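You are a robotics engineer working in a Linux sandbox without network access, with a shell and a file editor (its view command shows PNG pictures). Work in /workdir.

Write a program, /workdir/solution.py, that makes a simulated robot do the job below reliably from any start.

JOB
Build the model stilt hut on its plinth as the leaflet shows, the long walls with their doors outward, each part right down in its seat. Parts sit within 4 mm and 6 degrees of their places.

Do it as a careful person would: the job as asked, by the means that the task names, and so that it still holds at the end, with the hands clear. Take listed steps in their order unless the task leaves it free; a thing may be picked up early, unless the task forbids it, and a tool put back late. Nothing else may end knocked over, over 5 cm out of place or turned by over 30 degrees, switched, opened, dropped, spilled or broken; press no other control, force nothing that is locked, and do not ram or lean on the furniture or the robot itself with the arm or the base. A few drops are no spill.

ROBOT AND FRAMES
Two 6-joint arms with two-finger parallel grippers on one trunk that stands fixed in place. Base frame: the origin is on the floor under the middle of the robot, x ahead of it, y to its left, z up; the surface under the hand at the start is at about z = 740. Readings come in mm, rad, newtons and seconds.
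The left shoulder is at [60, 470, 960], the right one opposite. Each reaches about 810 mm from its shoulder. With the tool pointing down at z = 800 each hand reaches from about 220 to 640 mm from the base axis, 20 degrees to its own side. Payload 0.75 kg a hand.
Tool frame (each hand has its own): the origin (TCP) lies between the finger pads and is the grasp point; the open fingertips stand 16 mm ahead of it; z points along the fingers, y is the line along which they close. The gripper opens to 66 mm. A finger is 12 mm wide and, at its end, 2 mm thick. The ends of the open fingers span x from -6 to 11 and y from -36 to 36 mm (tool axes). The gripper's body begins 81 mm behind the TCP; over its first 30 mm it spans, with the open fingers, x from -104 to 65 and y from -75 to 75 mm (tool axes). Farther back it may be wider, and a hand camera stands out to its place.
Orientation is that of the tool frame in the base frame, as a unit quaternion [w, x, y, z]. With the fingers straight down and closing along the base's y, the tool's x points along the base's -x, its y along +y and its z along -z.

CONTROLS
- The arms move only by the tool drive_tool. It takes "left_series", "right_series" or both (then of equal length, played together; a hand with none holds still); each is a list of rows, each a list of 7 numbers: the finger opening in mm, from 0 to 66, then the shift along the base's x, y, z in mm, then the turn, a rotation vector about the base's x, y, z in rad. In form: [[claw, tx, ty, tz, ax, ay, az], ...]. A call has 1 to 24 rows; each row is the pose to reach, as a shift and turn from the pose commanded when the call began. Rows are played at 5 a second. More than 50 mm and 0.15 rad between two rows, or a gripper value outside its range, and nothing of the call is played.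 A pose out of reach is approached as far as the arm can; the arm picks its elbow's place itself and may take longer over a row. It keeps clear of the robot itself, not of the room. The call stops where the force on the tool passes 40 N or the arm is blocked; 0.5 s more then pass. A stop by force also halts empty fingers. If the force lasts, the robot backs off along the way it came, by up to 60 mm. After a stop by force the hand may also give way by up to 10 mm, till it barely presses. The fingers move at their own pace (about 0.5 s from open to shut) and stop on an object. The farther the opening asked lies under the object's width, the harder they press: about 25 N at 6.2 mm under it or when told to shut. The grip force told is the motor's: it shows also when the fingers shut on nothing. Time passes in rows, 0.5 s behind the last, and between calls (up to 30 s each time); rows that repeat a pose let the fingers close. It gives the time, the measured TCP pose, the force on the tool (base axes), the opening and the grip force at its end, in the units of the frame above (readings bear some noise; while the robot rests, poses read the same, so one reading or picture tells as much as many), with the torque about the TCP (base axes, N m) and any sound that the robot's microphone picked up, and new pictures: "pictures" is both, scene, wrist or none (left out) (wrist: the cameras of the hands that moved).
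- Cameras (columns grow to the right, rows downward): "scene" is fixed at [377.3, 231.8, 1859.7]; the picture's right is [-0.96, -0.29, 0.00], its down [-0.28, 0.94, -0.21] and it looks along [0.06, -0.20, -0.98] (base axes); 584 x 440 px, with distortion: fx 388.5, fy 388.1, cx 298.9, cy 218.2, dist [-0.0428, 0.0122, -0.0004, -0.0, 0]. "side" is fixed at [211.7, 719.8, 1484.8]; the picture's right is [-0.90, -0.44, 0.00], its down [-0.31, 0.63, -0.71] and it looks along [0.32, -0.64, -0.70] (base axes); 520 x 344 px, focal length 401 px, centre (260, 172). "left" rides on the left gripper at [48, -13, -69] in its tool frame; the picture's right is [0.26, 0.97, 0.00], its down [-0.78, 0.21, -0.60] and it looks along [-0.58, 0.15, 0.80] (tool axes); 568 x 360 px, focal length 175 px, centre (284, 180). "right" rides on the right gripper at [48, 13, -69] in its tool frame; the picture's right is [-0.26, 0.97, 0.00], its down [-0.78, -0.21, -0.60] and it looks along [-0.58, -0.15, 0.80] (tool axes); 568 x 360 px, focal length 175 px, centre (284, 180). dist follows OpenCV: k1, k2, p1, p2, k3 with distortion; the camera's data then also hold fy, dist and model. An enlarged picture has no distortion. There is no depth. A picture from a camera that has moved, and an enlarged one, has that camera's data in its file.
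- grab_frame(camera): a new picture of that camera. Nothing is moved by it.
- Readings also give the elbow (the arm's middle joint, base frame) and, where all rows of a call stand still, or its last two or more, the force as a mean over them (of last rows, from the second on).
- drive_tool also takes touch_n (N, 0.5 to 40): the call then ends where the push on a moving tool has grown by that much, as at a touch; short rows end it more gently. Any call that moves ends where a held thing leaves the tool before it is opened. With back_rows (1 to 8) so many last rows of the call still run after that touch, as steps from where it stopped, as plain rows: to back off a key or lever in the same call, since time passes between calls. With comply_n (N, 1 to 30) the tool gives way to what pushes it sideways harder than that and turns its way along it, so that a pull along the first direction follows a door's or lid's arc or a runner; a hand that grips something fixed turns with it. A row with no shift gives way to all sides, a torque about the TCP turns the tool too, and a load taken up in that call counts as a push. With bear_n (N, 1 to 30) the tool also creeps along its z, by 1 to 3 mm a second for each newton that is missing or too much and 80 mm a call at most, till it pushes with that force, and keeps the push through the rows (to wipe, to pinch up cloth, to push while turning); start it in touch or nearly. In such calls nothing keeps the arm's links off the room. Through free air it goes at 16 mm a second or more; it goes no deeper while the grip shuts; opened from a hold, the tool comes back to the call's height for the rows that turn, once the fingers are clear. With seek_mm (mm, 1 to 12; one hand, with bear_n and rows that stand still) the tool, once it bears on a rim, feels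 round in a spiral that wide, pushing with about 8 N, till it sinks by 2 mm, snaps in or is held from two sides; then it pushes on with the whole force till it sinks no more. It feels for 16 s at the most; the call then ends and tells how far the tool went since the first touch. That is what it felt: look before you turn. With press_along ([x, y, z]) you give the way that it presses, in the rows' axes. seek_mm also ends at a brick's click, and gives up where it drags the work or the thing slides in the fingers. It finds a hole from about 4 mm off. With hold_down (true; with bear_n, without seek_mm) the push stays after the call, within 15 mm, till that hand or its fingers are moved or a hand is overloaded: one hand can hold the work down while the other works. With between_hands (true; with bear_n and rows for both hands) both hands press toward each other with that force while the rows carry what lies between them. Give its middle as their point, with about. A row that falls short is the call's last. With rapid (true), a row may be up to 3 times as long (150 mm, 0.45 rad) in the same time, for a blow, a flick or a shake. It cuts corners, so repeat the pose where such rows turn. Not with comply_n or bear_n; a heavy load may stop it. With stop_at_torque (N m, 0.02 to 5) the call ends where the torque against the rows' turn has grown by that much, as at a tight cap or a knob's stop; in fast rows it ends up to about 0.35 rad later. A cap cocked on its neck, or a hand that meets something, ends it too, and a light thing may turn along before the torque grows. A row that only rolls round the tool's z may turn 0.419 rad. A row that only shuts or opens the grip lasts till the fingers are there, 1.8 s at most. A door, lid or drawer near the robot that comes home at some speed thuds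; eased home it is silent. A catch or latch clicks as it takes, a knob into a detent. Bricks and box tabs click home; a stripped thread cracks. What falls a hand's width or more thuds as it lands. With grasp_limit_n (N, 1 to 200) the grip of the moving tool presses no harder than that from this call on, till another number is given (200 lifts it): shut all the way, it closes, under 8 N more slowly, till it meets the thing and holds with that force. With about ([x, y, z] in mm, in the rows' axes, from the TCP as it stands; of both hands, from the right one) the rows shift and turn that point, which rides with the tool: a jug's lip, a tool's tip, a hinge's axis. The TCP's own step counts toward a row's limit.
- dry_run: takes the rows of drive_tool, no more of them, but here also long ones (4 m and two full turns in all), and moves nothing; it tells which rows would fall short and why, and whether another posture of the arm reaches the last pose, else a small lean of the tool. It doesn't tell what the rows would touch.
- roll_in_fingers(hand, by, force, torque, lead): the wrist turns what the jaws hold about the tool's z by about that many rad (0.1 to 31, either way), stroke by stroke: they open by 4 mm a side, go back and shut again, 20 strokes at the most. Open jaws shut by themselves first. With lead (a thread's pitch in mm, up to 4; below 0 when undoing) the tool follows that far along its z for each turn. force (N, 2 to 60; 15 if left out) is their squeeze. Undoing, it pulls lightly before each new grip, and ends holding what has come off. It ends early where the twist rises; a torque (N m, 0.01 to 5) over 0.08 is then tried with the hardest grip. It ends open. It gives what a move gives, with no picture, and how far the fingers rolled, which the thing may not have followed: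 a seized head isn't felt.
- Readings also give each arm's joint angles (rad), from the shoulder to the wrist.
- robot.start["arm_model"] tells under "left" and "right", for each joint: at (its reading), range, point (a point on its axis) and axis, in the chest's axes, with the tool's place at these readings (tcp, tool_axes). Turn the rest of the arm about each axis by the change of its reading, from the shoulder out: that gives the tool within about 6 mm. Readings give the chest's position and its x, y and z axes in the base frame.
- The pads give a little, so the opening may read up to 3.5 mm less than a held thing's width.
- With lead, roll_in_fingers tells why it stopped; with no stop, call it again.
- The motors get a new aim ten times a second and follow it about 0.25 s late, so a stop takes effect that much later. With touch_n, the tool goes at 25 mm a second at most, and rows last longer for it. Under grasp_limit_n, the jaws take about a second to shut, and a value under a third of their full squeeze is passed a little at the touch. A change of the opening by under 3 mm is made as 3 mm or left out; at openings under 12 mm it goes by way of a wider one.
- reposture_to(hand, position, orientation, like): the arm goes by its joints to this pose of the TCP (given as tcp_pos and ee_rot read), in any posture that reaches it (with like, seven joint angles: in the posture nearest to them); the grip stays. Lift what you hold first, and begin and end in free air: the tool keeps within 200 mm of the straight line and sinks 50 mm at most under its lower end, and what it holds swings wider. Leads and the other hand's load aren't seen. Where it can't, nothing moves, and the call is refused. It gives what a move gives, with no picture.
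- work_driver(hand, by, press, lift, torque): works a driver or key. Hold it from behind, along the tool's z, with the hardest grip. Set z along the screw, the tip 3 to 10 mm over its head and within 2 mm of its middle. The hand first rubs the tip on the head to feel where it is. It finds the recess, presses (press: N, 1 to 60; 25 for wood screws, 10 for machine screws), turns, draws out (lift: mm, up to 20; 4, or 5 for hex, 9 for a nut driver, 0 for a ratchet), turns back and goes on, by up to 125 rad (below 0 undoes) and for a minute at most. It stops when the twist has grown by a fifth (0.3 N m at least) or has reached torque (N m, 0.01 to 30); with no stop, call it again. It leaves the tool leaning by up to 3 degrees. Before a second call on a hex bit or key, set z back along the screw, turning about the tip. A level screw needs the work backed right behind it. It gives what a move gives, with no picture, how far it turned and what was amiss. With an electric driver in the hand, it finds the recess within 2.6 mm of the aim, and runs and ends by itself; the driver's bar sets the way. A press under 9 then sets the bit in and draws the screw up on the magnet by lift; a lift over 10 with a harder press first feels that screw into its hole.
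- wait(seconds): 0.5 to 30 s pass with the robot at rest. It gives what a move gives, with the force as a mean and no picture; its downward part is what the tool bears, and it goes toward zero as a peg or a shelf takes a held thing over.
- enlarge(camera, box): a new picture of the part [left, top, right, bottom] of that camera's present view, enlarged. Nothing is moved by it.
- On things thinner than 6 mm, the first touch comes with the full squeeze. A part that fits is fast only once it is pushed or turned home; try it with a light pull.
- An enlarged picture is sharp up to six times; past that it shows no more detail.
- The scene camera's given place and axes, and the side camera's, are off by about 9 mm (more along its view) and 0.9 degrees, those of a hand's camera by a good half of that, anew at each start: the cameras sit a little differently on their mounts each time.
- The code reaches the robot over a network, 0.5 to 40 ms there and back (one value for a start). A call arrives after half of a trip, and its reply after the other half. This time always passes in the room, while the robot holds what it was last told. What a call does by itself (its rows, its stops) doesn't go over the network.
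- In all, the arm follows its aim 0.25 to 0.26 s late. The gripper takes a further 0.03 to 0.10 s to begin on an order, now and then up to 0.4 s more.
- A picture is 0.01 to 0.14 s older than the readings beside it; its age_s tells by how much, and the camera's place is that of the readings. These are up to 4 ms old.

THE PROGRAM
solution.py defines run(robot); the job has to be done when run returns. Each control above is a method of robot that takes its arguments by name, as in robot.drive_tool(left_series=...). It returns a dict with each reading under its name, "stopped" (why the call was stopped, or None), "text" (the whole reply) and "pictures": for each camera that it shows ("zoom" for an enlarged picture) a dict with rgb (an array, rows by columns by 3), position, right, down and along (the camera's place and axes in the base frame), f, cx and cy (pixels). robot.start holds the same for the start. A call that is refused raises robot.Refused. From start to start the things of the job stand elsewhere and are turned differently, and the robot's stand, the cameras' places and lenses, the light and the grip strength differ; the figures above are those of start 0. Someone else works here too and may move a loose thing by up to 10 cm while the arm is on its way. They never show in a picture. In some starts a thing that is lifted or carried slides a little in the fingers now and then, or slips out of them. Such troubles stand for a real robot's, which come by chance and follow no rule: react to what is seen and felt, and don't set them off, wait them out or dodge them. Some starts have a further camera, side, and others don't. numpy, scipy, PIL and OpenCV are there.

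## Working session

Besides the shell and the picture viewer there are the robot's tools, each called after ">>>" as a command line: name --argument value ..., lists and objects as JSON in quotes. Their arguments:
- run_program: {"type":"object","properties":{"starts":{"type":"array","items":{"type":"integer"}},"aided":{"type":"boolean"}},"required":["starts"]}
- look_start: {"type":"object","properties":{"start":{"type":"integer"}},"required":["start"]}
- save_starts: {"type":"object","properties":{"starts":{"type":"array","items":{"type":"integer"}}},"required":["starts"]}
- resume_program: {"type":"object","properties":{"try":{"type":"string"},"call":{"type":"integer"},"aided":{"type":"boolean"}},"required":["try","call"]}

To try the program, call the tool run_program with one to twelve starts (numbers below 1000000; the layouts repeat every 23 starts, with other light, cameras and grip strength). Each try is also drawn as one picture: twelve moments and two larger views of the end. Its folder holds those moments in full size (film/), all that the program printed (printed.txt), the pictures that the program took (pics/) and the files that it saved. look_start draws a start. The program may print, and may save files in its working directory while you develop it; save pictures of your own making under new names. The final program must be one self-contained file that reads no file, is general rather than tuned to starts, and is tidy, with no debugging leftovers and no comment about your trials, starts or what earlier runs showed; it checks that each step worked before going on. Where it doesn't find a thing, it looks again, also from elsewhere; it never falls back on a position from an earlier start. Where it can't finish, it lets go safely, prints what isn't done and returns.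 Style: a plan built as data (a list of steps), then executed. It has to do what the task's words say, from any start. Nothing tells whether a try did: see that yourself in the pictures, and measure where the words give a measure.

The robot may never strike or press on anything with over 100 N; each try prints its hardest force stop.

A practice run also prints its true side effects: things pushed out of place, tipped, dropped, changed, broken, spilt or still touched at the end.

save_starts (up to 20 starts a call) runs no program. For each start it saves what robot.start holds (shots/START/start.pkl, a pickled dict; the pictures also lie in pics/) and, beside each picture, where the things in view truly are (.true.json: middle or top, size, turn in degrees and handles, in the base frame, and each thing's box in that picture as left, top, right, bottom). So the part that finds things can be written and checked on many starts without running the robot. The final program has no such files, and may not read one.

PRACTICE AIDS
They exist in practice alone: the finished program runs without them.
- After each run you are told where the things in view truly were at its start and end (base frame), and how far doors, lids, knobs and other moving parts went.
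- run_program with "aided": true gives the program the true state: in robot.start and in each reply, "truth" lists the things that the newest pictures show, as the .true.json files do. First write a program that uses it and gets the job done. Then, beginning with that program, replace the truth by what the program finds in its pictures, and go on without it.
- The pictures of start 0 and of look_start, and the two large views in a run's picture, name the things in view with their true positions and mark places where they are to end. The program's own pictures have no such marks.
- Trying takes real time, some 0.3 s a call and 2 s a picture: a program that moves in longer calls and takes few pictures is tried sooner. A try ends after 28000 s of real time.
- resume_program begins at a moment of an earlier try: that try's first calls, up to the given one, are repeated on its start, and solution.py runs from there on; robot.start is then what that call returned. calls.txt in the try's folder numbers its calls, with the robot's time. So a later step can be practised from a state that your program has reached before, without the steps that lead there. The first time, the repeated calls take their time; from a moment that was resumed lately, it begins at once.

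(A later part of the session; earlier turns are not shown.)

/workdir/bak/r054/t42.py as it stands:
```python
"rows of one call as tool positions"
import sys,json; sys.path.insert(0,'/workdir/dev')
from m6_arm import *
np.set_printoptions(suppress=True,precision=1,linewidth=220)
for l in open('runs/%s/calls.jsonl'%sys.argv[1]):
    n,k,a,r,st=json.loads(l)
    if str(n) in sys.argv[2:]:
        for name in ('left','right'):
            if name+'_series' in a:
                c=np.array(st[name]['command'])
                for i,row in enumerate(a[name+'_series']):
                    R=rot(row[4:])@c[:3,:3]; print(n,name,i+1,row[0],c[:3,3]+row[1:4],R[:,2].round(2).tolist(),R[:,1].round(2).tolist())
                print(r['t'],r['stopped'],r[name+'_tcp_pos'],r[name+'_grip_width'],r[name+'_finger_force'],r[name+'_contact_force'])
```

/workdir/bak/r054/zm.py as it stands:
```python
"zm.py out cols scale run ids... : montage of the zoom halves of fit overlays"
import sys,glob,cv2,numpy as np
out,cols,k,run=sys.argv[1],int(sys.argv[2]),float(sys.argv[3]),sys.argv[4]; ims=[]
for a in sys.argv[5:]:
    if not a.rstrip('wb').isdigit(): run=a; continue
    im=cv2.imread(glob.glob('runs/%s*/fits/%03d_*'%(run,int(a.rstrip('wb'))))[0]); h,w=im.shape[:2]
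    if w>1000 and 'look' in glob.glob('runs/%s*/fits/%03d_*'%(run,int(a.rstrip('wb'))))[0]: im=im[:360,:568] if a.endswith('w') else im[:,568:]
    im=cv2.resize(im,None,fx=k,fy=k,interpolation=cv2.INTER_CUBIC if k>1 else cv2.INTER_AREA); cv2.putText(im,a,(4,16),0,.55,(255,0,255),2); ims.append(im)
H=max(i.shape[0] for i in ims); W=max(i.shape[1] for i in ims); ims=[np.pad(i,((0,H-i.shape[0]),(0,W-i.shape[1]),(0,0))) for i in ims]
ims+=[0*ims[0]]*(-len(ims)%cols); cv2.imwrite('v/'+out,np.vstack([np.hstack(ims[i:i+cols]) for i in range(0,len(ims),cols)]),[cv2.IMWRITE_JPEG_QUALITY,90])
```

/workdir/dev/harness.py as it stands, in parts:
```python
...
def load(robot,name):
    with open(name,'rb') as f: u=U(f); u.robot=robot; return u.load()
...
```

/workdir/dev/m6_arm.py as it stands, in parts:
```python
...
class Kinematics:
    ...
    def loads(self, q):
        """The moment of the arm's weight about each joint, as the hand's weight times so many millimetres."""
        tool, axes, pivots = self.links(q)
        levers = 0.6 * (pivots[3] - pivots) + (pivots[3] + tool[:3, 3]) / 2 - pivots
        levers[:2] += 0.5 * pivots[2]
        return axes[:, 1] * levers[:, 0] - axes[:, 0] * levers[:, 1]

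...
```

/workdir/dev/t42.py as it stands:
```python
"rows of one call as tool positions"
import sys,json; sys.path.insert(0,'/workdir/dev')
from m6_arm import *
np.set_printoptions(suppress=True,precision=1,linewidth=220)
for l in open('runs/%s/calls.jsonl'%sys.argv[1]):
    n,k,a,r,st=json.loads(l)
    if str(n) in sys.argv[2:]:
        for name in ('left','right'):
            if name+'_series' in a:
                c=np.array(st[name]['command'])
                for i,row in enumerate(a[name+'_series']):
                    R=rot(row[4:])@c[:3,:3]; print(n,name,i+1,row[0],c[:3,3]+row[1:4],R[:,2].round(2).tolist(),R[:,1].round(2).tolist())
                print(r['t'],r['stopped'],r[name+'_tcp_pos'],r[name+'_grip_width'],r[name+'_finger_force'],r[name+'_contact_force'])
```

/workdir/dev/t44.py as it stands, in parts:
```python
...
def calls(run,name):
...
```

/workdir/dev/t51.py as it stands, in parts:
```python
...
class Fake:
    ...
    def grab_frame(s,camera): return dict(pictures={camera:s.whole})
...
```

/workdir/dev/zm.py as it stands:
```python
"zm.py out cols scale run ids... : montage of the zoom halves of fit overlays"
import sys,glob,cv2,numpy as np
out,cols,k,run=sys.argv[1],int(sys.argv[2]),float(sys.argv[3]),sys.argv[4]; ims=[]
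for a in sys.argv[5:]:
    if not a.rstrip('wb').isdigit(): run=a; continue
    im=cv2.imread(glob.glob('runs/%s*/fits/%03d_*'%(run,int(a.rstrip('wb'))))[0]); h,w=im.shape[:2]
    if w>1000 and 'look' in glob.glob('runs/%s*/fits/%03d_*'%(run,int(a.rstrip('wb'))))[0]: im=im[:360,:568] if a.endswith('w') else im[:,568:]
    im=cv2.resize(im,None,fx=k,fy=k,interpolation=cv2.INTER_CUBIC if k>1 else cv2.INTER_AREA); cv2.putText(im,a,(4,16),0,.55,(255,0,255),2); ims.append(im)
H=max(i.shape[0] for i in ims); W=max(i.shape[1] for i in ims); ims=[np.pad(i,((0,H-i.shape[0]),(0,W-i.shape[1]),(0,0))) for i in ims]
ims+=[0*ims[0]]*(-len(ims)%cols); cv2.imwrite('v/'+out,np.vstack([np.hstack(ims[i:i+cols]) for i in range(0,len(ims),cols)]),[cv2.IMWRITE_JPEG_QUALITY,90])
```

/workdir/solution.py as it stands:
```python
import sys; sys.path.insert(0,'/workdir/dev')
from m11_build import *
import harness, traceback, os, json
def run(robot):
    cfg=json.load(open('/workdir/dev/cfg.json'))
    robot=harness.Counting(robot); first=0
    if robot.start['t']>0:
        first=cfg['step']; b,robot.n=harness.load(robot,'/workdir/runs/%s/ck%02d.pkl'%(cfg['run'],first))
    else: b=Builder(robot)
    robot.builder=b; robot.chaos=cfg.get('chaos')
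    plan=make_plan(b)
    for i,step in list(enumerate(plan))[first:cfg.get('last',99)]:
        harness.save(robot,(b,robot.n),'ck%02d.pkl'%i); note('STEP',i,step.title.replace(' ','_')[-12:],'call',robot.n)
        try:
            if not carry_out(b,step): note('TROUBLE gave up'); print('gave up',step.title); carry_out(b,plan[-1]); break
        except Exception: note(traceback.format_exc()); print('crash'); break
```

```bash
cd /workdir && python3 dev/zm.py a.jpg 4 0.62 054_start122 96 100 101 101w 102 102w 103 103w 054_start130 99 100 101 101w; python3 dev/t42.py 054_start122 716 717 718 719 720 721 722 723 | cut -c1-170; grep -n "==\|STEP\|seated\|rests" runs/054_start130/log.txt | sed -n '/STEP 14/,/STEP 18/p' | cut -c1-150 | head -24
```

```text
716 left 1 0.0 [490.1  22.5 898.8] [0.51, -0.04, -0.86] [0.08, -0.99, 0.1]
711.6 None [488.7, 25.4, 876.3] 11.8 3.3 [9.9, -13.5, -2.8]
717 left 1 0.0 [490.7  22.9 896.7] [0.52, -0.04, -0.85] [0.07, -0.99, 0.1]
712.3 None [488.3, 26.4, 870.9] 11.8 3.6 [12.3, -16.1, -3.3]
720 left 1 0.0 [490.5  23.3 891.6] [0.52, -0.05, -0.85] [0.07, -0.99, 0.1]
714.1 None [488.8, 26.5, 869.7] 11.8 3.7 [11.0, -14.1, -0.8]
721 left 1 0.0 [491.   23.4 891.4] [0.52, -0.05, -0.85] [0.07, -0.99, 0.1]
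714.8 None [488.7, 26.5, 869.7] 11.8 3.3 [8.5, -10.3, -1.6]
722 left 1 19.3 [491.   23.4 891.4] [0.52, -0.05, -0.85] [0.07, -0.99, 0.1]
722 left 2 19.3 [491.   23.4 891.4] [0.52, -0.05, -0.85] [0.07, -0.99, 0.1]
715.9 None [488.1, 26.6, 867.1] 19.8 0.1 [9.2, -15.0, -2.2]
723 left 1 19.3 [491.   23.4 891.4] [0.52, -0.05, -0.85] [0.07, -0.99, 0.1]
723 left 2 19.3 [491.   23.4 891.4] [0.52, -0.05, -0.85] [0.07, -0.99, 0.1]
723 left 3 19.3 [491.   23.4 891.4] [0.52, -0.05, -0.85] [0.07, -0.99, 0.1]
723 left 4 19.3 [491.   23.4 891.4] [0.52, -0.05, -0.85] [0.07, -0.99, 0.1]
717.2 None [488.1, 26.7, 867.3] 19.8 0.1 [9.9, -13.7, -2.4]
648:STEP 14 art_9_(wall) call 533
649:== back long wall right cost 0.69 tilt 23.0 at [-4.97  0.   27.56]   t 552.1
701:  rests 0.22 seen [[-0.6, 0.0, 0.5], [-0.6, -0.1, 0.4]] lift 0.0
708:  seated 0.7 [-0.51 -0.16  0.89 -0.6  -0.37 -0.1 ]
709:STEP 15 rt_10_(wall) call 578
710:== front long wall right cost 0.44 tilt 12.0 at [ 3.62  0.   28.  ]   t 593.0
758:  rests 0.66 seen [[-0.9, 0.5, 1.2], [-0.9, 0.7, 1.0]] lift 0.0
765:  seated 0.86 [-0.22 -0.08  1.08  0.48 -0.05 -0.05]
766:== suspect back long wall
773:  seated 0.75 [-0.69  0.92  0.16  0.82  0.42 -0.31]
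774:STEP 16 art_11_(end) call 624
775:== right end wall right cost 0.8 tilt 12.0 at [ 0.   -3.62 50.2 ]   t 644.0
836:  rests 0.3 seen [[-0.3, 0.0, 0.3], [0.0, 0.0, -0.3]] lift 0.0
843:  seated 0.85 [ 0.33 -0.01  0.25 -0.71 -0.13 -1.03]
844:STEP 17 art_12_(end) call 677
845:== left end wall right cost 1.58 tilt 23.0 at [ 0.   -4.97 49.76]   t 692.7
903:  rests 7.33 seen [[-0.4, 1.4, 6.2], [0.4, 1.4, 7.7]] lift 0.0
909:  seated 0.94 [-0.04  0.47  8.64 -1.28  0.63 -0.54]
915:  seated 0.96 [-0.25  0.14  8.68 -0.37  1.12 -0.04]
934:  seated 0.86 [-1.33  1.58  5.56 -1.64  1.11 -0.56]
940:  seated 0.96 [-1.75  0.23  8.71 -1.29  1.68 -0.81]
944:== examine end [476.12 -30.37 842.17]
950:== suspect front long wall
957:  seated 0.24 [0. 0. 0. 0. 0. 0.]
```

View /workdir/v/a.jpg

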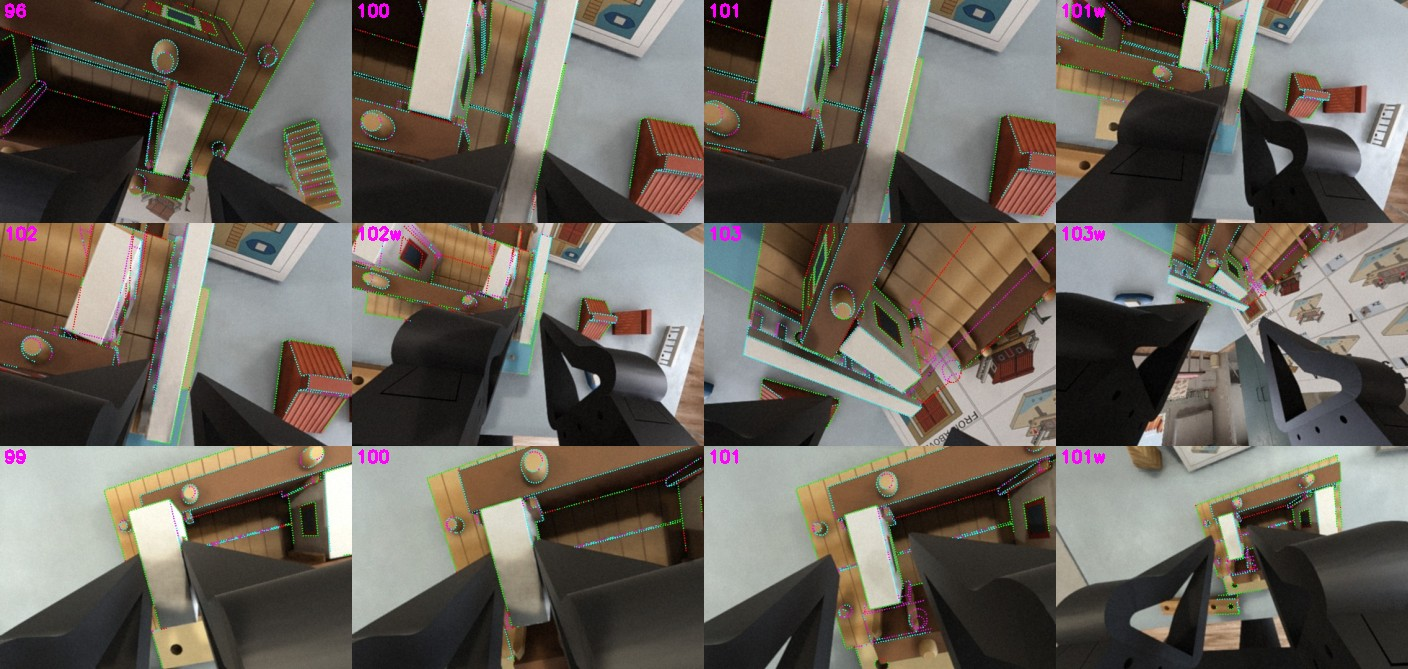

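```bash
cd /workdir && python3 dev/zm.py a.jpg 3 0.82 054_start130 92 93 95 96 97w 99w 100w 102 105; sed -n '/STEP 16/,/STEP 17/p' runs/054_start130/log.txt | grep -v "alone\|hover\|in hand" | cut -c1-130 | tail -28
```

```text
  lower 2.11 [1.1  0.74 2.81] [0.07 0.57 0.04] [-5.8 -5.9  1.3] None
  lower -0.0 [ 0.77 -0.23 -0.75] [-0.22  0.91 -0.21] [-8.8 -9.  -1.9] None
  peck [0. 0.] [ 0.22  0.71 42.05] 42.1
  lower 39.1 [ 0.64 -0.49 39.05] [-0.37  1.11 -0.42] [-6.3 -6.   0.6] None
  lower 36.1 [ 1.17  0.15 36.58] [-0.33  1.2  -0.07] [-2.9 -3.1  2.8] None
  lower 33.1 [ 0.86  0.06 31.21] [-0.57  1.53 -0.07] [-7.3 -7.9 -1.1] None
  lower 28.28 [ 1.29  0.27 29.85] [-0.5   1.54 -0.35] [-0.9 -0.8  4. ] None
  lower 25.28 [ 0.48  1.09 25.91] [ 0.71  0.6  -0.08] [10.8 11.  -1.2] None
  lower 22.28 [ 1.25  1.07 24.69] [ 0.82  0.34 -0.05] [ 9.6 10.  -0.3] None
  lower 19.28 [ 1.33  0.6  22.93] [0.65 0.12 0.13] [8.5 8.1 0.8] None
  lower 16.28 [ 0.89  0.46 17.36] [ 0.85 -0.07  0.07] [ 9.8 11.  -1.1] None
  lower 13.28 [ 1.15  0.94 16.74] [ 1.01 -0.23  0.09] [ 8.7  8.  -1.4] None
  lower 10.28 [-0.01 -0.62  8.94] [0.56 0.2  0.03] [-6.1 -7.3 -0.9] None
  lower 5.95 [1.41 0.4  6.62] [0.63 0.02 0.04] [-4.2 -3.2  1.7] None
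  lower 2.95 [0.9  0.12 2.39] [ 0.3   0.44 -0.01] [-7.9 -8.9 -0.4] None
  lower -0.59 [0.54 0.03 0.09] [0.15 0.59 0.  ] [-7.8 -8.6  1.7] None
  lower -2.09 [1.07 0.39 0.13] [ 0.23  0.59 -0.23] [-8.9 -8.1  3.1] None
  lower -3.59 [1.23 0.35 0.26] [ 0.22  0.59 -0.25] [-7.4 -8.4  7.1] None
  lower -5.09 [1.44 0.39 0.26] [ 0.21  0.54 -0.23] [-8.2 -7.3  7.4] None
  #94 look t820
  each [('wall', True, 0.65, 13)]
  look end [  0.94 112.04] vote 0.83 all [  0.86 568.24] bias [-0.36  0.93  0.88  0.56  0.09  0.04] sd [0.17 0.44 0.44 0.5  0.21 0
  rests 0.3 seen [[-0.3, 0.0, 0.3], [0.0, 0.0, -0.3]] lift 0.0
  #95 look t827
  each []
  look end [  0.85 153.08] vote 0.72 all [  0.83 785.64] bias [ 0.35  0.94  0.08  0.57 -0.06  0.1 ] sd [0.28 0.53 0.59 0.65 0.3  0
  seated 0.85 [ 0.33 -0.01  0.25 -0.71 -0.13 -1.03]
STEP 17 art_12_(end) call 677
```

View /workdir/v/a.jpg

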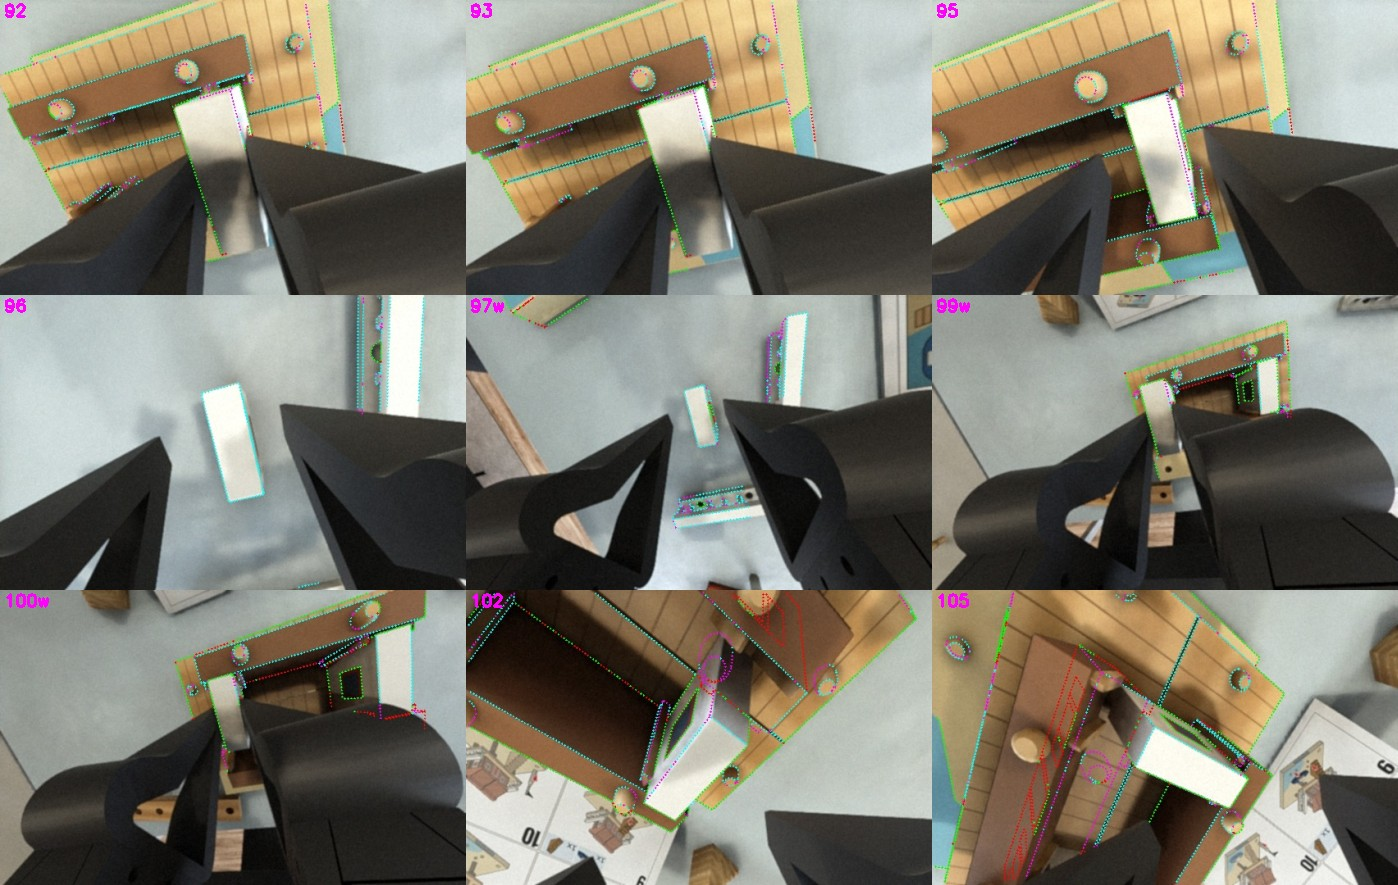

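```bash
cd /workdir && cat > dev/replay.py <<'E'
"re-sends the recorded calls of a run and prints how the seated things truly move"
import json, numpy as np
def run(robot):
    cfg=json.load(open('/workdir/dev/cfg.json')); last={}; first=None
    for l in open('/workdir/runs/%s/calls.jsonl'%cfg['run']):
        n,k,a,r,st=json.loads(l)
        if not cfg['from']<n<=cfg['to'] or k!='drive_tool': continue
        rep=robot.drive_tool(**a); name=next(x for x in a if x.endswith('_series'))[:-7]
        t=robot.grab_frame(camera='scene')['truth']
        if first is None: first=1; json.dump(t,open('truth0.json','w'))
        out=[]; cnt={}
        for th in t:
            i=cnt[th['name']]=cnt.get(th['name'],0)+1; key=th['name'].split()[-1][:4]+th['name'][0]+str(i)
            v=np.r_[th.get('middle',th.get('top')),th['size']]
            if key in last and abs(v-last[key]).max()>cfg.get('eps',0.6): out.append('%s %s'%(key,np.round(v-last[key],1).tolist())); last[key]=v
            last.setdefault(key,v)
        print(n,np.round(rep[name+'_tcp_pos'],1).tolist(),np.round(np.array(rep[name+'_tcp_pos'])-r[name+'_tcp_pos'],1).tolist(),rep[name+'_grip_width'],'THUD'*('thud' in rep['text']),'; '.join(out))
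E
cp dev/replay.py solution.py; python3 - <<'E'
import json
for l in open('/workdir/runs/054_start130/calls.jsonl'):
    n,k,a,r,st=json.loads(l)
    if 695<n<735: print(n,k[:5],r.get('right_tcp_pos'),r.get('right_grip_width'),end=' | ')
E
ls shots | head -3; python3 -c "
import json,glob; print(json.load(open(glob.glob('/workdir/shots/*/pics/*scene.true.json')[0]))[:2])" | cut -c1-700
```

```text
696 drive [480.6, -81.8, 971.1] 12.9 | 697 drive [461.4, -32.6, 949.4] 12.9 | 698 grab_ None None | 699 enlar None None | 700 drive [461.0, -31.0, 945.7] 12.9 | 701 drive [461.9, -31.6, 942.3] 12.9 | 702 drive [461.6, -32.3, 939.2] 12.9 | 703 grab_ None None | 704 enlar None None | 705 drive [462.0, -31.8, 939.3] 12.9 | 706 drive [461.9, -32.3, 935.8] 12.9 | 707 drive [462.4, -31.6, 932.8] 12.9 | 708 drive [463.1, -31.9, 930.6] 12.9 | 709 drive [462.9, -31.8, 929.4] 12.9 | 710 drive [462.7, -31.5, 928.4] 12.9 | 711 drive [462.9, -31.1, 927.0] 12.9 | 712 drive [462.8, -31.2, 926.8] 12.9 | 713 drive [461.9, -32.1, 920.7] 12.9 | 714 drive [461.9, -31.8, 918.7] 12.9 | 715 drive [460.9, -32.2, 914.5] 12.9 | 716 drive [461.6, -31.0, 911.3] 12.9 | 717 drive [461.4, -31.0, 907.8] 12.9 | 718 drive [460.3, -30.9, 904.6] 12.9 | 719 drive [460.8, -30.8, 904.0] 12.9 | 720 drive [461.2, -30.3, 902.5] 12.9 | 721 drive [461.7, -29.8, 897.9] 12.9 | 722 drive [462.1, -30.4, 894.5] 12.9 | 723 drive [462.1, -30.7, 892.7] 12.9 | 724 drive [462.8, -29.6, 892.4] 12.9 | 725 drive [462.3, -30.0, 892.2] 12.9 | 726 grab_ None None | 727 enlar None None | 728 drive [462.1, -30.2, 892.2] 12.9 | 729 drive [461.4, -31.4, 891.3] 30.1 | 730 drive [461.2, -32.6, 915.1] 30.1 | 731 grab_ None None | 732 enlar None None | 733 drive [460.9, -33.3, 925.0] 30.1 | 734 drive [461.1, -31.1, 937.2] 50.0 | 0
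1
10Traceback (most recent call last):
  File "<string>", line 2, in <module>
    import json,glob; print(json.load(open(glob.glob('/workdir/shots/*/pics/*scene.true.json')[0]))[:2])
                            ~~~~~~~~~~~~~~~~~~~~~~~~~~~~~~~~~~~~~~~~~~~~~~~~~~~~~~~~~~~~~~~~~~~~~~~^^^^
KeyError: slice(None, 2, None)
```

```bash
cd /workdir && python3 -c "
import json,glob; d=json.load(open(glob.glob('/workdir/shots/*/pics/*scene.true.json')[0])); print({k:(v[:2] if isinstance(v,list) else v) for k,v in d.items()})" | cut -c1-900; sed -i "s/t=robot.grab_frame(camera='scene')\['truth'\]/t=robot.grab_frame(camera='scene')['truth']; t=t['things'] if isinstance(t,dict) else t/" dev/replay.py; cp dev/replay.py solution.py; echo '{"run":"054_start130","from":704,"to":731}' > dev/cfg.json
```

```text
{'time_s': 0.0, 'things': [{'name': 'hut plinth', 'centre': [469.0, -38.0, 755.0], 'size': [220.0, 205.0, 31.0], 'yaw': -88.0, 'tilt': 0, 'foot_top_z': [740.0, 771.0], 'box': [234, 188, 345, 294]}, {'name': 'dark stilt', 'centre': [329.0, 251.0, 782.0], 'size': [14.0, 14.0, 77.0], 'yaw': -88.0, 'tilt': 0, 'foot_top_z': [744.0, 821.0], 'box': [384, 149, 394, 163]}]}
```

>>> resume_program --try "054_start130" --call 704 --aided true

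```text
start 130: the program crashed; ended at 732 s after 4 calls; force stops 0; side effects: hut end1 is still touched; picture: runs/055_start130/film.png
truly, at the start (base frame, mm): hut plinth middle [485.0, -102.0, 755.0], turned -92.0 degrees; dark stilt middle [310.0, 170.0, 782.0], turned -96.0 degrees; dark stilt middle [305.0, 124.0, 782.0], turned -96.0 degrees; dark stilt middle [300.0, 78.0, 782.0], turned -96.0 degrees; dark stilt middle [295.0, 33.0, 782.0], turned -96.0 degrees; dark beam middle [450.0, 64.0, 754.0], turned -88.0 degrees; deck board middle [501.0, 150.0, 747.0], turned 6.0 degrees; long wall middle [327.0, -279.0, 768.0], turned 103.0 degrees; white end wall middle [473.0, -327.0, 764.0], turned 176.0 degrees; roof half middle [405.0, -617.0, 762.0], turned -28.0 degrees; white railing middle [463.0, -426.0, 756.0], turned -90.0 degrees; dark beam middle [280.0, -89.0, 754.0], turned 5.0 degrees; deck board middle [445.0, 301.0, 747.0], turned 141.0 degrees; long wall middle [413.0, -335.0, 768.0], turned -75.0 degrees; white end wall middle [422.0, -495.0, 764.0], turned 46.0 degrees; roof half middle [624.0, -428.0, 762.0], turned 96.0 degrees
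truly, at the end (base frame, mm): hut plinth middle [438.0, -81.0, 755.0], turned -89.0 degrees; dark stilt middle [423.0, -34.0, 784.0], turned 167.0 degrees; dark stilt middle [425.0, -118.0, 784.0], turned -177.0 degrees; dark stilt middle [509.0, -116.0, 784.0], turned -145.0 degrees; dark stilt middle [507.0, -32.0, 784.0], turned -75.0 degrees; dark beam middle [465.0, -33.0, 826.0], turned -89.0 degrees; deck board middle [495.0, -74.0, 833.0], turned -89.0 degrees; long wall middle [439.0, -75.0, 862.0], turned -88.0 degrees; white end wall middle [465.0, -33.0, 908.0], turned 90.0 degrees; roof half middle [405.0, -617.0, 762.0], turned -28.0 degrees; white railing middle [463.0, -426.0, 756.0], turned -90.0 degrees; dark beam middle [467.0, -117.0, 826.0], turned -89.0 degrees; deck board middle [438.0, -75.0, 833.0], turned -89.0 degrees; long wall middle [493.0, -74.0, 862.0], turned 92.0 degrees; white end wall middle [467.0, -116.0, 858.0], turned -91.0 degrees; roof half middle [624.0, -428.0, 762.0], turned 96.0 degrees
705 [461.7, -31.6, 939.4] [-0.3, 0.2, 0.1] 12.9  
Traceback (most recent call last):
  File "solution.py", line 15, in run
    if key in last and abs(v-last[key]).max()>cfg.get('eps',0.6): out.append('%s %s'%(key,np.round(v-last[key],1).tolist())); last[key]=v
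                           ~^~~~~~~~~~
TypeError: unsupported operand type(s) for -: 'NoneType' and 'NoneType'
```

```bash
cd /workdir && sed -i "s/v=np.r_\[th.get('middle',th.get('top')),th\['size'\]\]/v=np.r_[th['centre'],th['tilt']].astype(float)/" dev/replay.py; cp dev/replay.py solution.py
```

```text
(no output)
```

>>> resume_program --try "054_start130" --call 704 --aided true

```text
start 130: the program ran to its end; ended at 749 s after 48 calls; force stops 0; side effects: none; picture: runs/056_start130/film.png
truly, at the start (base frame, mm): hut plinth middle [485.0, -102.0, 755.0], turned -92.0 degrees; dark stilt middle [310.0, 170.0, 782.0], turned -96.0 degrees; dark stilt middle [305.0, 124.0, 782.0], turned -96.0 degrees; dark stilt middle [300.0, 78.0, 782.0], turned -96.0 degrees; dark stilt middle [295.0, 33.0, 782.0], turned -96.0 degrees; dark beam middle [450.0, 64.0, 754.0], turned -88.0 degrees; deck board middle [501.0, 150.0, 747.0], turned 6.0 degrees; long wall middle [327.0, -279.0, 768.0], turned 103.0 degrees; white end wall middle [473.0, -327.0, 764.0], turned 176.0 degrees; roof half middle [405.0, -617.0, 762.0], turned -28.0 degrees; white railing middle [463.0, -426.0, 756.0], turned -90.0 degrees; dark beam middle [280.0, -89.0, 754.0], turned 5.0 degrees; deck board middle [445.0, 301.0, 747.0], turned 141.0 degrees; long wall middle [413.0, -335.0, 768.0], turned -75.0 degrees; white end wall middle [422.0, -495.0, 764.0], turned 46.0 degrees; roof half middle [624.0, -428.0, 762.0], turned 96.0 degrees
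truly, at the end (base frame, mm): hut plinth middle [438.0, -81.0, 755.0], turned -89.0 degrees; dark stilt middle [425.0, -118.0, 784.0], turned -177.0 degrees; dark stilt middle [509.0, -116.0, 784.0], turned -145.0 degrees; dark stilt middle [507.0, -32.0, 784.0], turned -75.0 degrees; dark beam middle [465.0, -33.0, 826.0], turned -89.0 degrees; deck board middle [495.0, -74.0, 833.0], turned -89.0 degrees; long wall middle [439.0, -75.0, 862.0], turned -88.0 degrees; white end wall middle [465.0, -33.0, 858.0], turned 90.0 degrees; roof half middle [405.0, -617.0, 762.0], turned -28.0 degrees; white railing middle [463.0, -426.0, 756.0], turned -90.0 degrees; dark beam middle [467.0, -117.0, 826.0], turned -89.0 degrees; deck board middle [438.0, -75.0, 833.0], turned -89.0 degrees; long wall middle [493.0, -74.0, 862.0], turned 91.0 degrees; white end wall middle [467.0, -116.0, 858.0], turned -90.0 degrees; roof half middle [624.0, -428.0, 762.0], turned 96.0 degrees; white railing middle [539.0, -338.0, 756.0], turned -12.0 degrees
705 [461.7, -31.7, 939.7] [-0.3, 0.1, 0.4] 12.9  
706 [462.0, -32.5, 936.0] [0.1, -0.2, 0.2] 12.9  wallw1 [-1.0, -1.0, -4.0, -1.0]
707 [462.4, -31.4, 932.4] [0.0, 0.2, -0.4] 12.9  wallw1 [1.0, 1.0, -3.0, 0.0]
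708 [463.1, -31.8, 929.5] [0.0, 0.1, -1.1] 12.9  wallw1 [0.0, -1.0, -3.0, 0.0]; walll2 [0.0, 0.0, 0.0, 1.0]
709 [462.2, -31.9, 927.3] [-0.7, -0.1, -2.1] 12.9  wallw1 [0.0, 0.0, -2.0, 0.0]; walll2 [0.0, -1.0, 0.0, -1.0]; wallw2 [0.0, -1.0, 0.0, 0.0]
710 [462.2, -31.9, 927.0] [-0.5, -0.4, -1.4] 12.9  wallw1 [0.0, 0.0, -1.0, 0.0]; wallw2 [0.0, 1.0, 0.0, 0.0]
711 [462.5, -31.4, 926.2] [-0.4, -0.3, -0.8] 12.9  
712 [462.5, -31.4, 926.0] [-0.3, -0.2, -0.8] 12.9  wallw1 [0.0, 0.0, -1.0, 0.0]
713 [461.8, -32.1, 917.5] [-0.1, 0.0, -3.2] 12.9  wallw1 [-1.0, 0.0, -8.0, 0.0]; wallw2 [0.0, -1.0, 0.0, 0.0]
714 [461.4, -31.8, 912.8] [-0.5, 0.0, -5.9] 12.9  wallw1 [0.0, 0.0, -5.0, 0.0]; wallw2 [0.0, 1.0, 0.0, 0.0]
715 [461.0, -32.0, 911.0] [0.1, 0.2, -3.5] 12.9  wallw1 [-1.0, 0.0, -1.0, 0.0]; wallw2 [0.0, -1.0, 0.0, 0.0]
716 [461.8, -32.0, 910.6] [0.2, -1.0, -0.7] 12.9  wallw1 [1.0, 0.0, -1.0, 0.0]; wallw2 [0.0, 1.0, 0.0, 0.0]
717 [462.2, -31.4, 909.0] [0.8, -0.4, 1.2] 12.9  wallw1 [1.0, 0.0, -2.0, 0.0]
718 [461.1, -31.2, 905.9] [0.8, -0.3, 1.3] 12.9  wallw1 [-1.0, 0.0, -3.0, 0.0]
719 [461.3, -31.5, 903.1] [0.5, -0.7, -0.9] 12.9  wallw1 [0.0, 0.0, -2.0, 1.0]; walll2 [0.0, 1.0, 0.0, 0.0]
720 [461.3, -30.9, 902.4] [0.1, -0.6, -0.1] 12.9  wallw1 [0.0, 1.0, -1.0, 0.0]
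721 [461.7, -30.2, 898.5] [0.0, -0.4, 0.6] 12.9  stild3 [0.0, 1.0, 0.0, 0.0]; beamd1 [0.0, 1.0, 0.0, 0.0]; walll1 [0.0, 1.0, 0.0, 0.0]; wallw1 [1.0, 0.0, -4.0, 0.0]; beamd2 [0.0, 1.0, 0.0, 0.0]
722 [461.4, -30.6, 895.1] [-0.7, -0.2, 0.6] 12.9  wallw1 [-1.0, 0.0, -4.0, 0.0]
723 [461.3, -30.4, 892.6] [-0.8, 0.3, -0.1] 12.9  wallw1 [0.0, 0.0, -2.0, 0.0]
724 [461.0, -30.3, 887.8] [-1.8, -0.7, -4.6] 12.9  wallw1 [0.0, 0.0, -5.0, -1.0]
725 [461.2, -31.1, 885.5] [-1.1, -1.1, -6.7] 12.9  stild3 [0.0, -1.0, 0.0, 0.0]; beamd1 [0.0, -1.0, 0.0, 0.0]; walll1 [0.0, -1.0, 0.0, 0.0]; wallw1 [0.0, -1.0, -2.0, 0.0]; beamd2 [0.0, -1.0, 0.0, 0.0]
728 [461.1, -31.2, 885.5] [-1.0, -1.0, -6.7] 12.9  walll2 [0.0, -1.0, 0.0, 0.0]; wallw2 [0.0, -1.0, 0.0, 0.0]
729 [460.2, -31.8, 884.1] [-1.2, -0.4, -7.2] 30.1  walll2 [0.0, 1.0, 0.0, 0.0]; wallw2 [0.0, 1.0, 0.0, 0.0]
730 [460.9, -32.4, 915.0] [-0.3, 0.2, -0.1] 30.1
```

```bash
cd /workdir && cat > dev/peek.py <<'E'
def run(robot):
    t=robot.grab_frame(camera='scene')['truth']; t=t['things'] if isinstance(t,dict) else t
    print('; '.join('%s %s y%s t%s z%s'%(x['name'][-9:],[int(v) for v in x['centre']],int(x['yaw']),x['tilt'],[int(v) for v in x['foot_top_z']]) for x in t if x['centre'][2]>800))
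E
cp dev/peek.py solution.py
```

```text
(no output)
```

>>> resume_program --try "054_start130" --call 723 --aided true

```text
start 130: the program ran to its end; ended at 744 s after 1 calls; force stops 0; side effects: hut end1 is still touched; picture: runs/057_start130/film.png
truly, at the start (base frame, mm): hut plinth middle [485.0, -102.0, 755.0], turned -92.0 degrees; dark stilt middle [310.0, 170.0, 782.0], turned -96.0 degrees; dark stilt middle [305.0, 124.0, 782.0], turned -96.0 degrees; dark stilt middle [300.0, 78.0, 782.0], turned -96.0 degrees; dark stilt middle [295.0, 33.0, 782.0], turned -96.0 degrees; dark beam middle [450.0, 64.0, 754.0], turned -88.0 degrees; deck board middle [501.0, 150.0, 747.0], turned 6.0 degrees; long wall middle [327.0, -279.0, 768.0], turned 103.0 degrees; white end wall middle [473.0, -327.0, 764.0], turned 176.0 degrees; roof half middle [405.0, -617.0, 762.0], turned -28.0 degrees; white railing middle [463.0, -426.0, 756.0], turned -90.0 degrees; dark beam middle [280.0, -89.0, 754.0], turned 5.0 degrees; deck board middle [445.0, 301.0, 747.0], turned 141.0 degrees; long wall middle [413.0, -335.0, 768.0], turned -75.0 degrees; white end wall middle [422.0, -495.0, 764.0], turned 46.0 degrees; roof half middle [624.0, -428.0, 762.0], turned 96.0 degrees
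truly, at the end (base frame, mm): hut plinth middle [438.0, -81.0, 755.0], turned -89.0 degrees; dark stilt middle [425.0, -118.0, 784.0], turned -177.0 degrees; dark stilt middle [509.0, -116.0, 784.0], turned -145.0 degrees; dark stilt middle [507.0, -32.0, 784.0], turned -74.0 degrees; dark beam middle [465.0, -33.0, 826.0], turned -89.0 degrees; deck board middle [495.0, -74.0, 833.0], turned -89.0 degrees; long wall middle [430.0, -76.0, 863.0], turned -89.0 degrees; white end wall middle [466.0, -32.0, 865.0], turned 90.0 degrees; roof half middle [405.0, -617.0, 762.0], turned -28.0 degrees; white railing middle [463.0, -426.0, 756.0], turned -90.0 degrees; deck board middle [438.0, -75.0, 833.0], turned -89.0 degrees; long wall middle [493.0, -74.0, 862.0], turned 90.0 degrees; white end wall middle [466.0, -117.0, 858.0], turned -88.0 degrees; roof half middle [624.0, -428.0, 762.0], turned 96.0 degrees; white railing middle [539.0, -338.0, 756.0], turned -12.0 degrees; white flag pole middle [477.0, -568.0, 796.0], turned -41.0 degrees
dark beam [465, -33, 826] y-89 t0 z[812, 841]; eck board [495, -74, 833] y-89 t0 z[826, 841]; long wall [430, -76, 863] y-89 t18 z[834, 893];  end wall [466, -32, 865] y90 t1 z[840, 890]; eck board [438, -75, 833] y-89 t0 z[826, 841]; long wall [493, -74, 862] y90 t0 z[834, 891];  end wall [466, -117, 858] y-88 t0 z[834, 883]
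```

```bash
cd /workdir && ls dev runs | head -150 && wc -l dev/m*.py && cat dev/cfg.json
```

```text
dev:
__pycache__
br2.sh
brief.sh
build.py
cfg.json
collect.py
dbg.py
ed.py
end.py
geo.py
harness.py
head.txt
kin0.py
m10_choose.py
m11_build.py
m1_math.py
m2_solid.py
m3_kit.py
m4_vision.py
m5_find.py
m6_arm.py
m7_site.py
m8_plan.py
m9_hand.py
mon.sh
peek.py
plot.py
replay.py
runner.py
t1.py
t10.py
t11.py
t12.py
t13.py
t14.py
t15.py
t16.py
t17.py
t18.py
t19.py
t2.py
t20.py
t21.py
t22.py
t23.py
t24.py
t25.py
t26.py
t27.py
t28.py
t29.py
t3.py
t30.py
t31.py
t32.py
t33.py
t34.py
t35.py
t36.py
t37.py
t38.py
t39.py
t4.py
t40.py
t41.py
t42.py
t43.py
t44.py
t45.py
t46.py
t47.py
t48.py
t5.py
t50.py
t51.py
t52.py
t53.py
t54.py
t55.py
t56.py
t6.py
t60.py
t7.py
t8.py
t9.py
tracing.py
x1.py
x2.py
zm.py

runs:
003_start0
004_start0
005_start0
006_start0
007_start12
007_start14
007_start16
007_start19
007_start2
007_start8
008_start16
009_start3
009_start5
010_start3
011_start3
012_start0
012_start4
013_start7
014_start7
015_start7
016_start7
017_start23
017_start24
017_start25
017_start26
017_start27
017_start28
017_start29
017_start30
017_start31
017_start32
017_start33
017_start34
018_start35
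018_start36
018_start37
018_start38
018_start39
018_start40
018_start41
018_start42
018_start43
018_start44
018_start45
019_start0
020_start0
021_start16
021_start7
022_start7
023_start7
024_start7
025_start7
026_start7
027_start7
028_start7
029_start16
029_start7
030_start7
   350 dev/m10_choose.py
   411 dev/m11_build.py
   132 dev/m1_math.py
   116 dev/m2_solid.py
   218 dev/m3_kit.py
   289 dev/m4_vision.py
   264 dev/m5_find.py
   250 dev/m6_arm.py
   257 dev/m7_site.py
   221 dev/m8_plan.py
   417 dev/m9_hand.py
  2925 total
{"run":"054_start130","from":704,"to":731}
```

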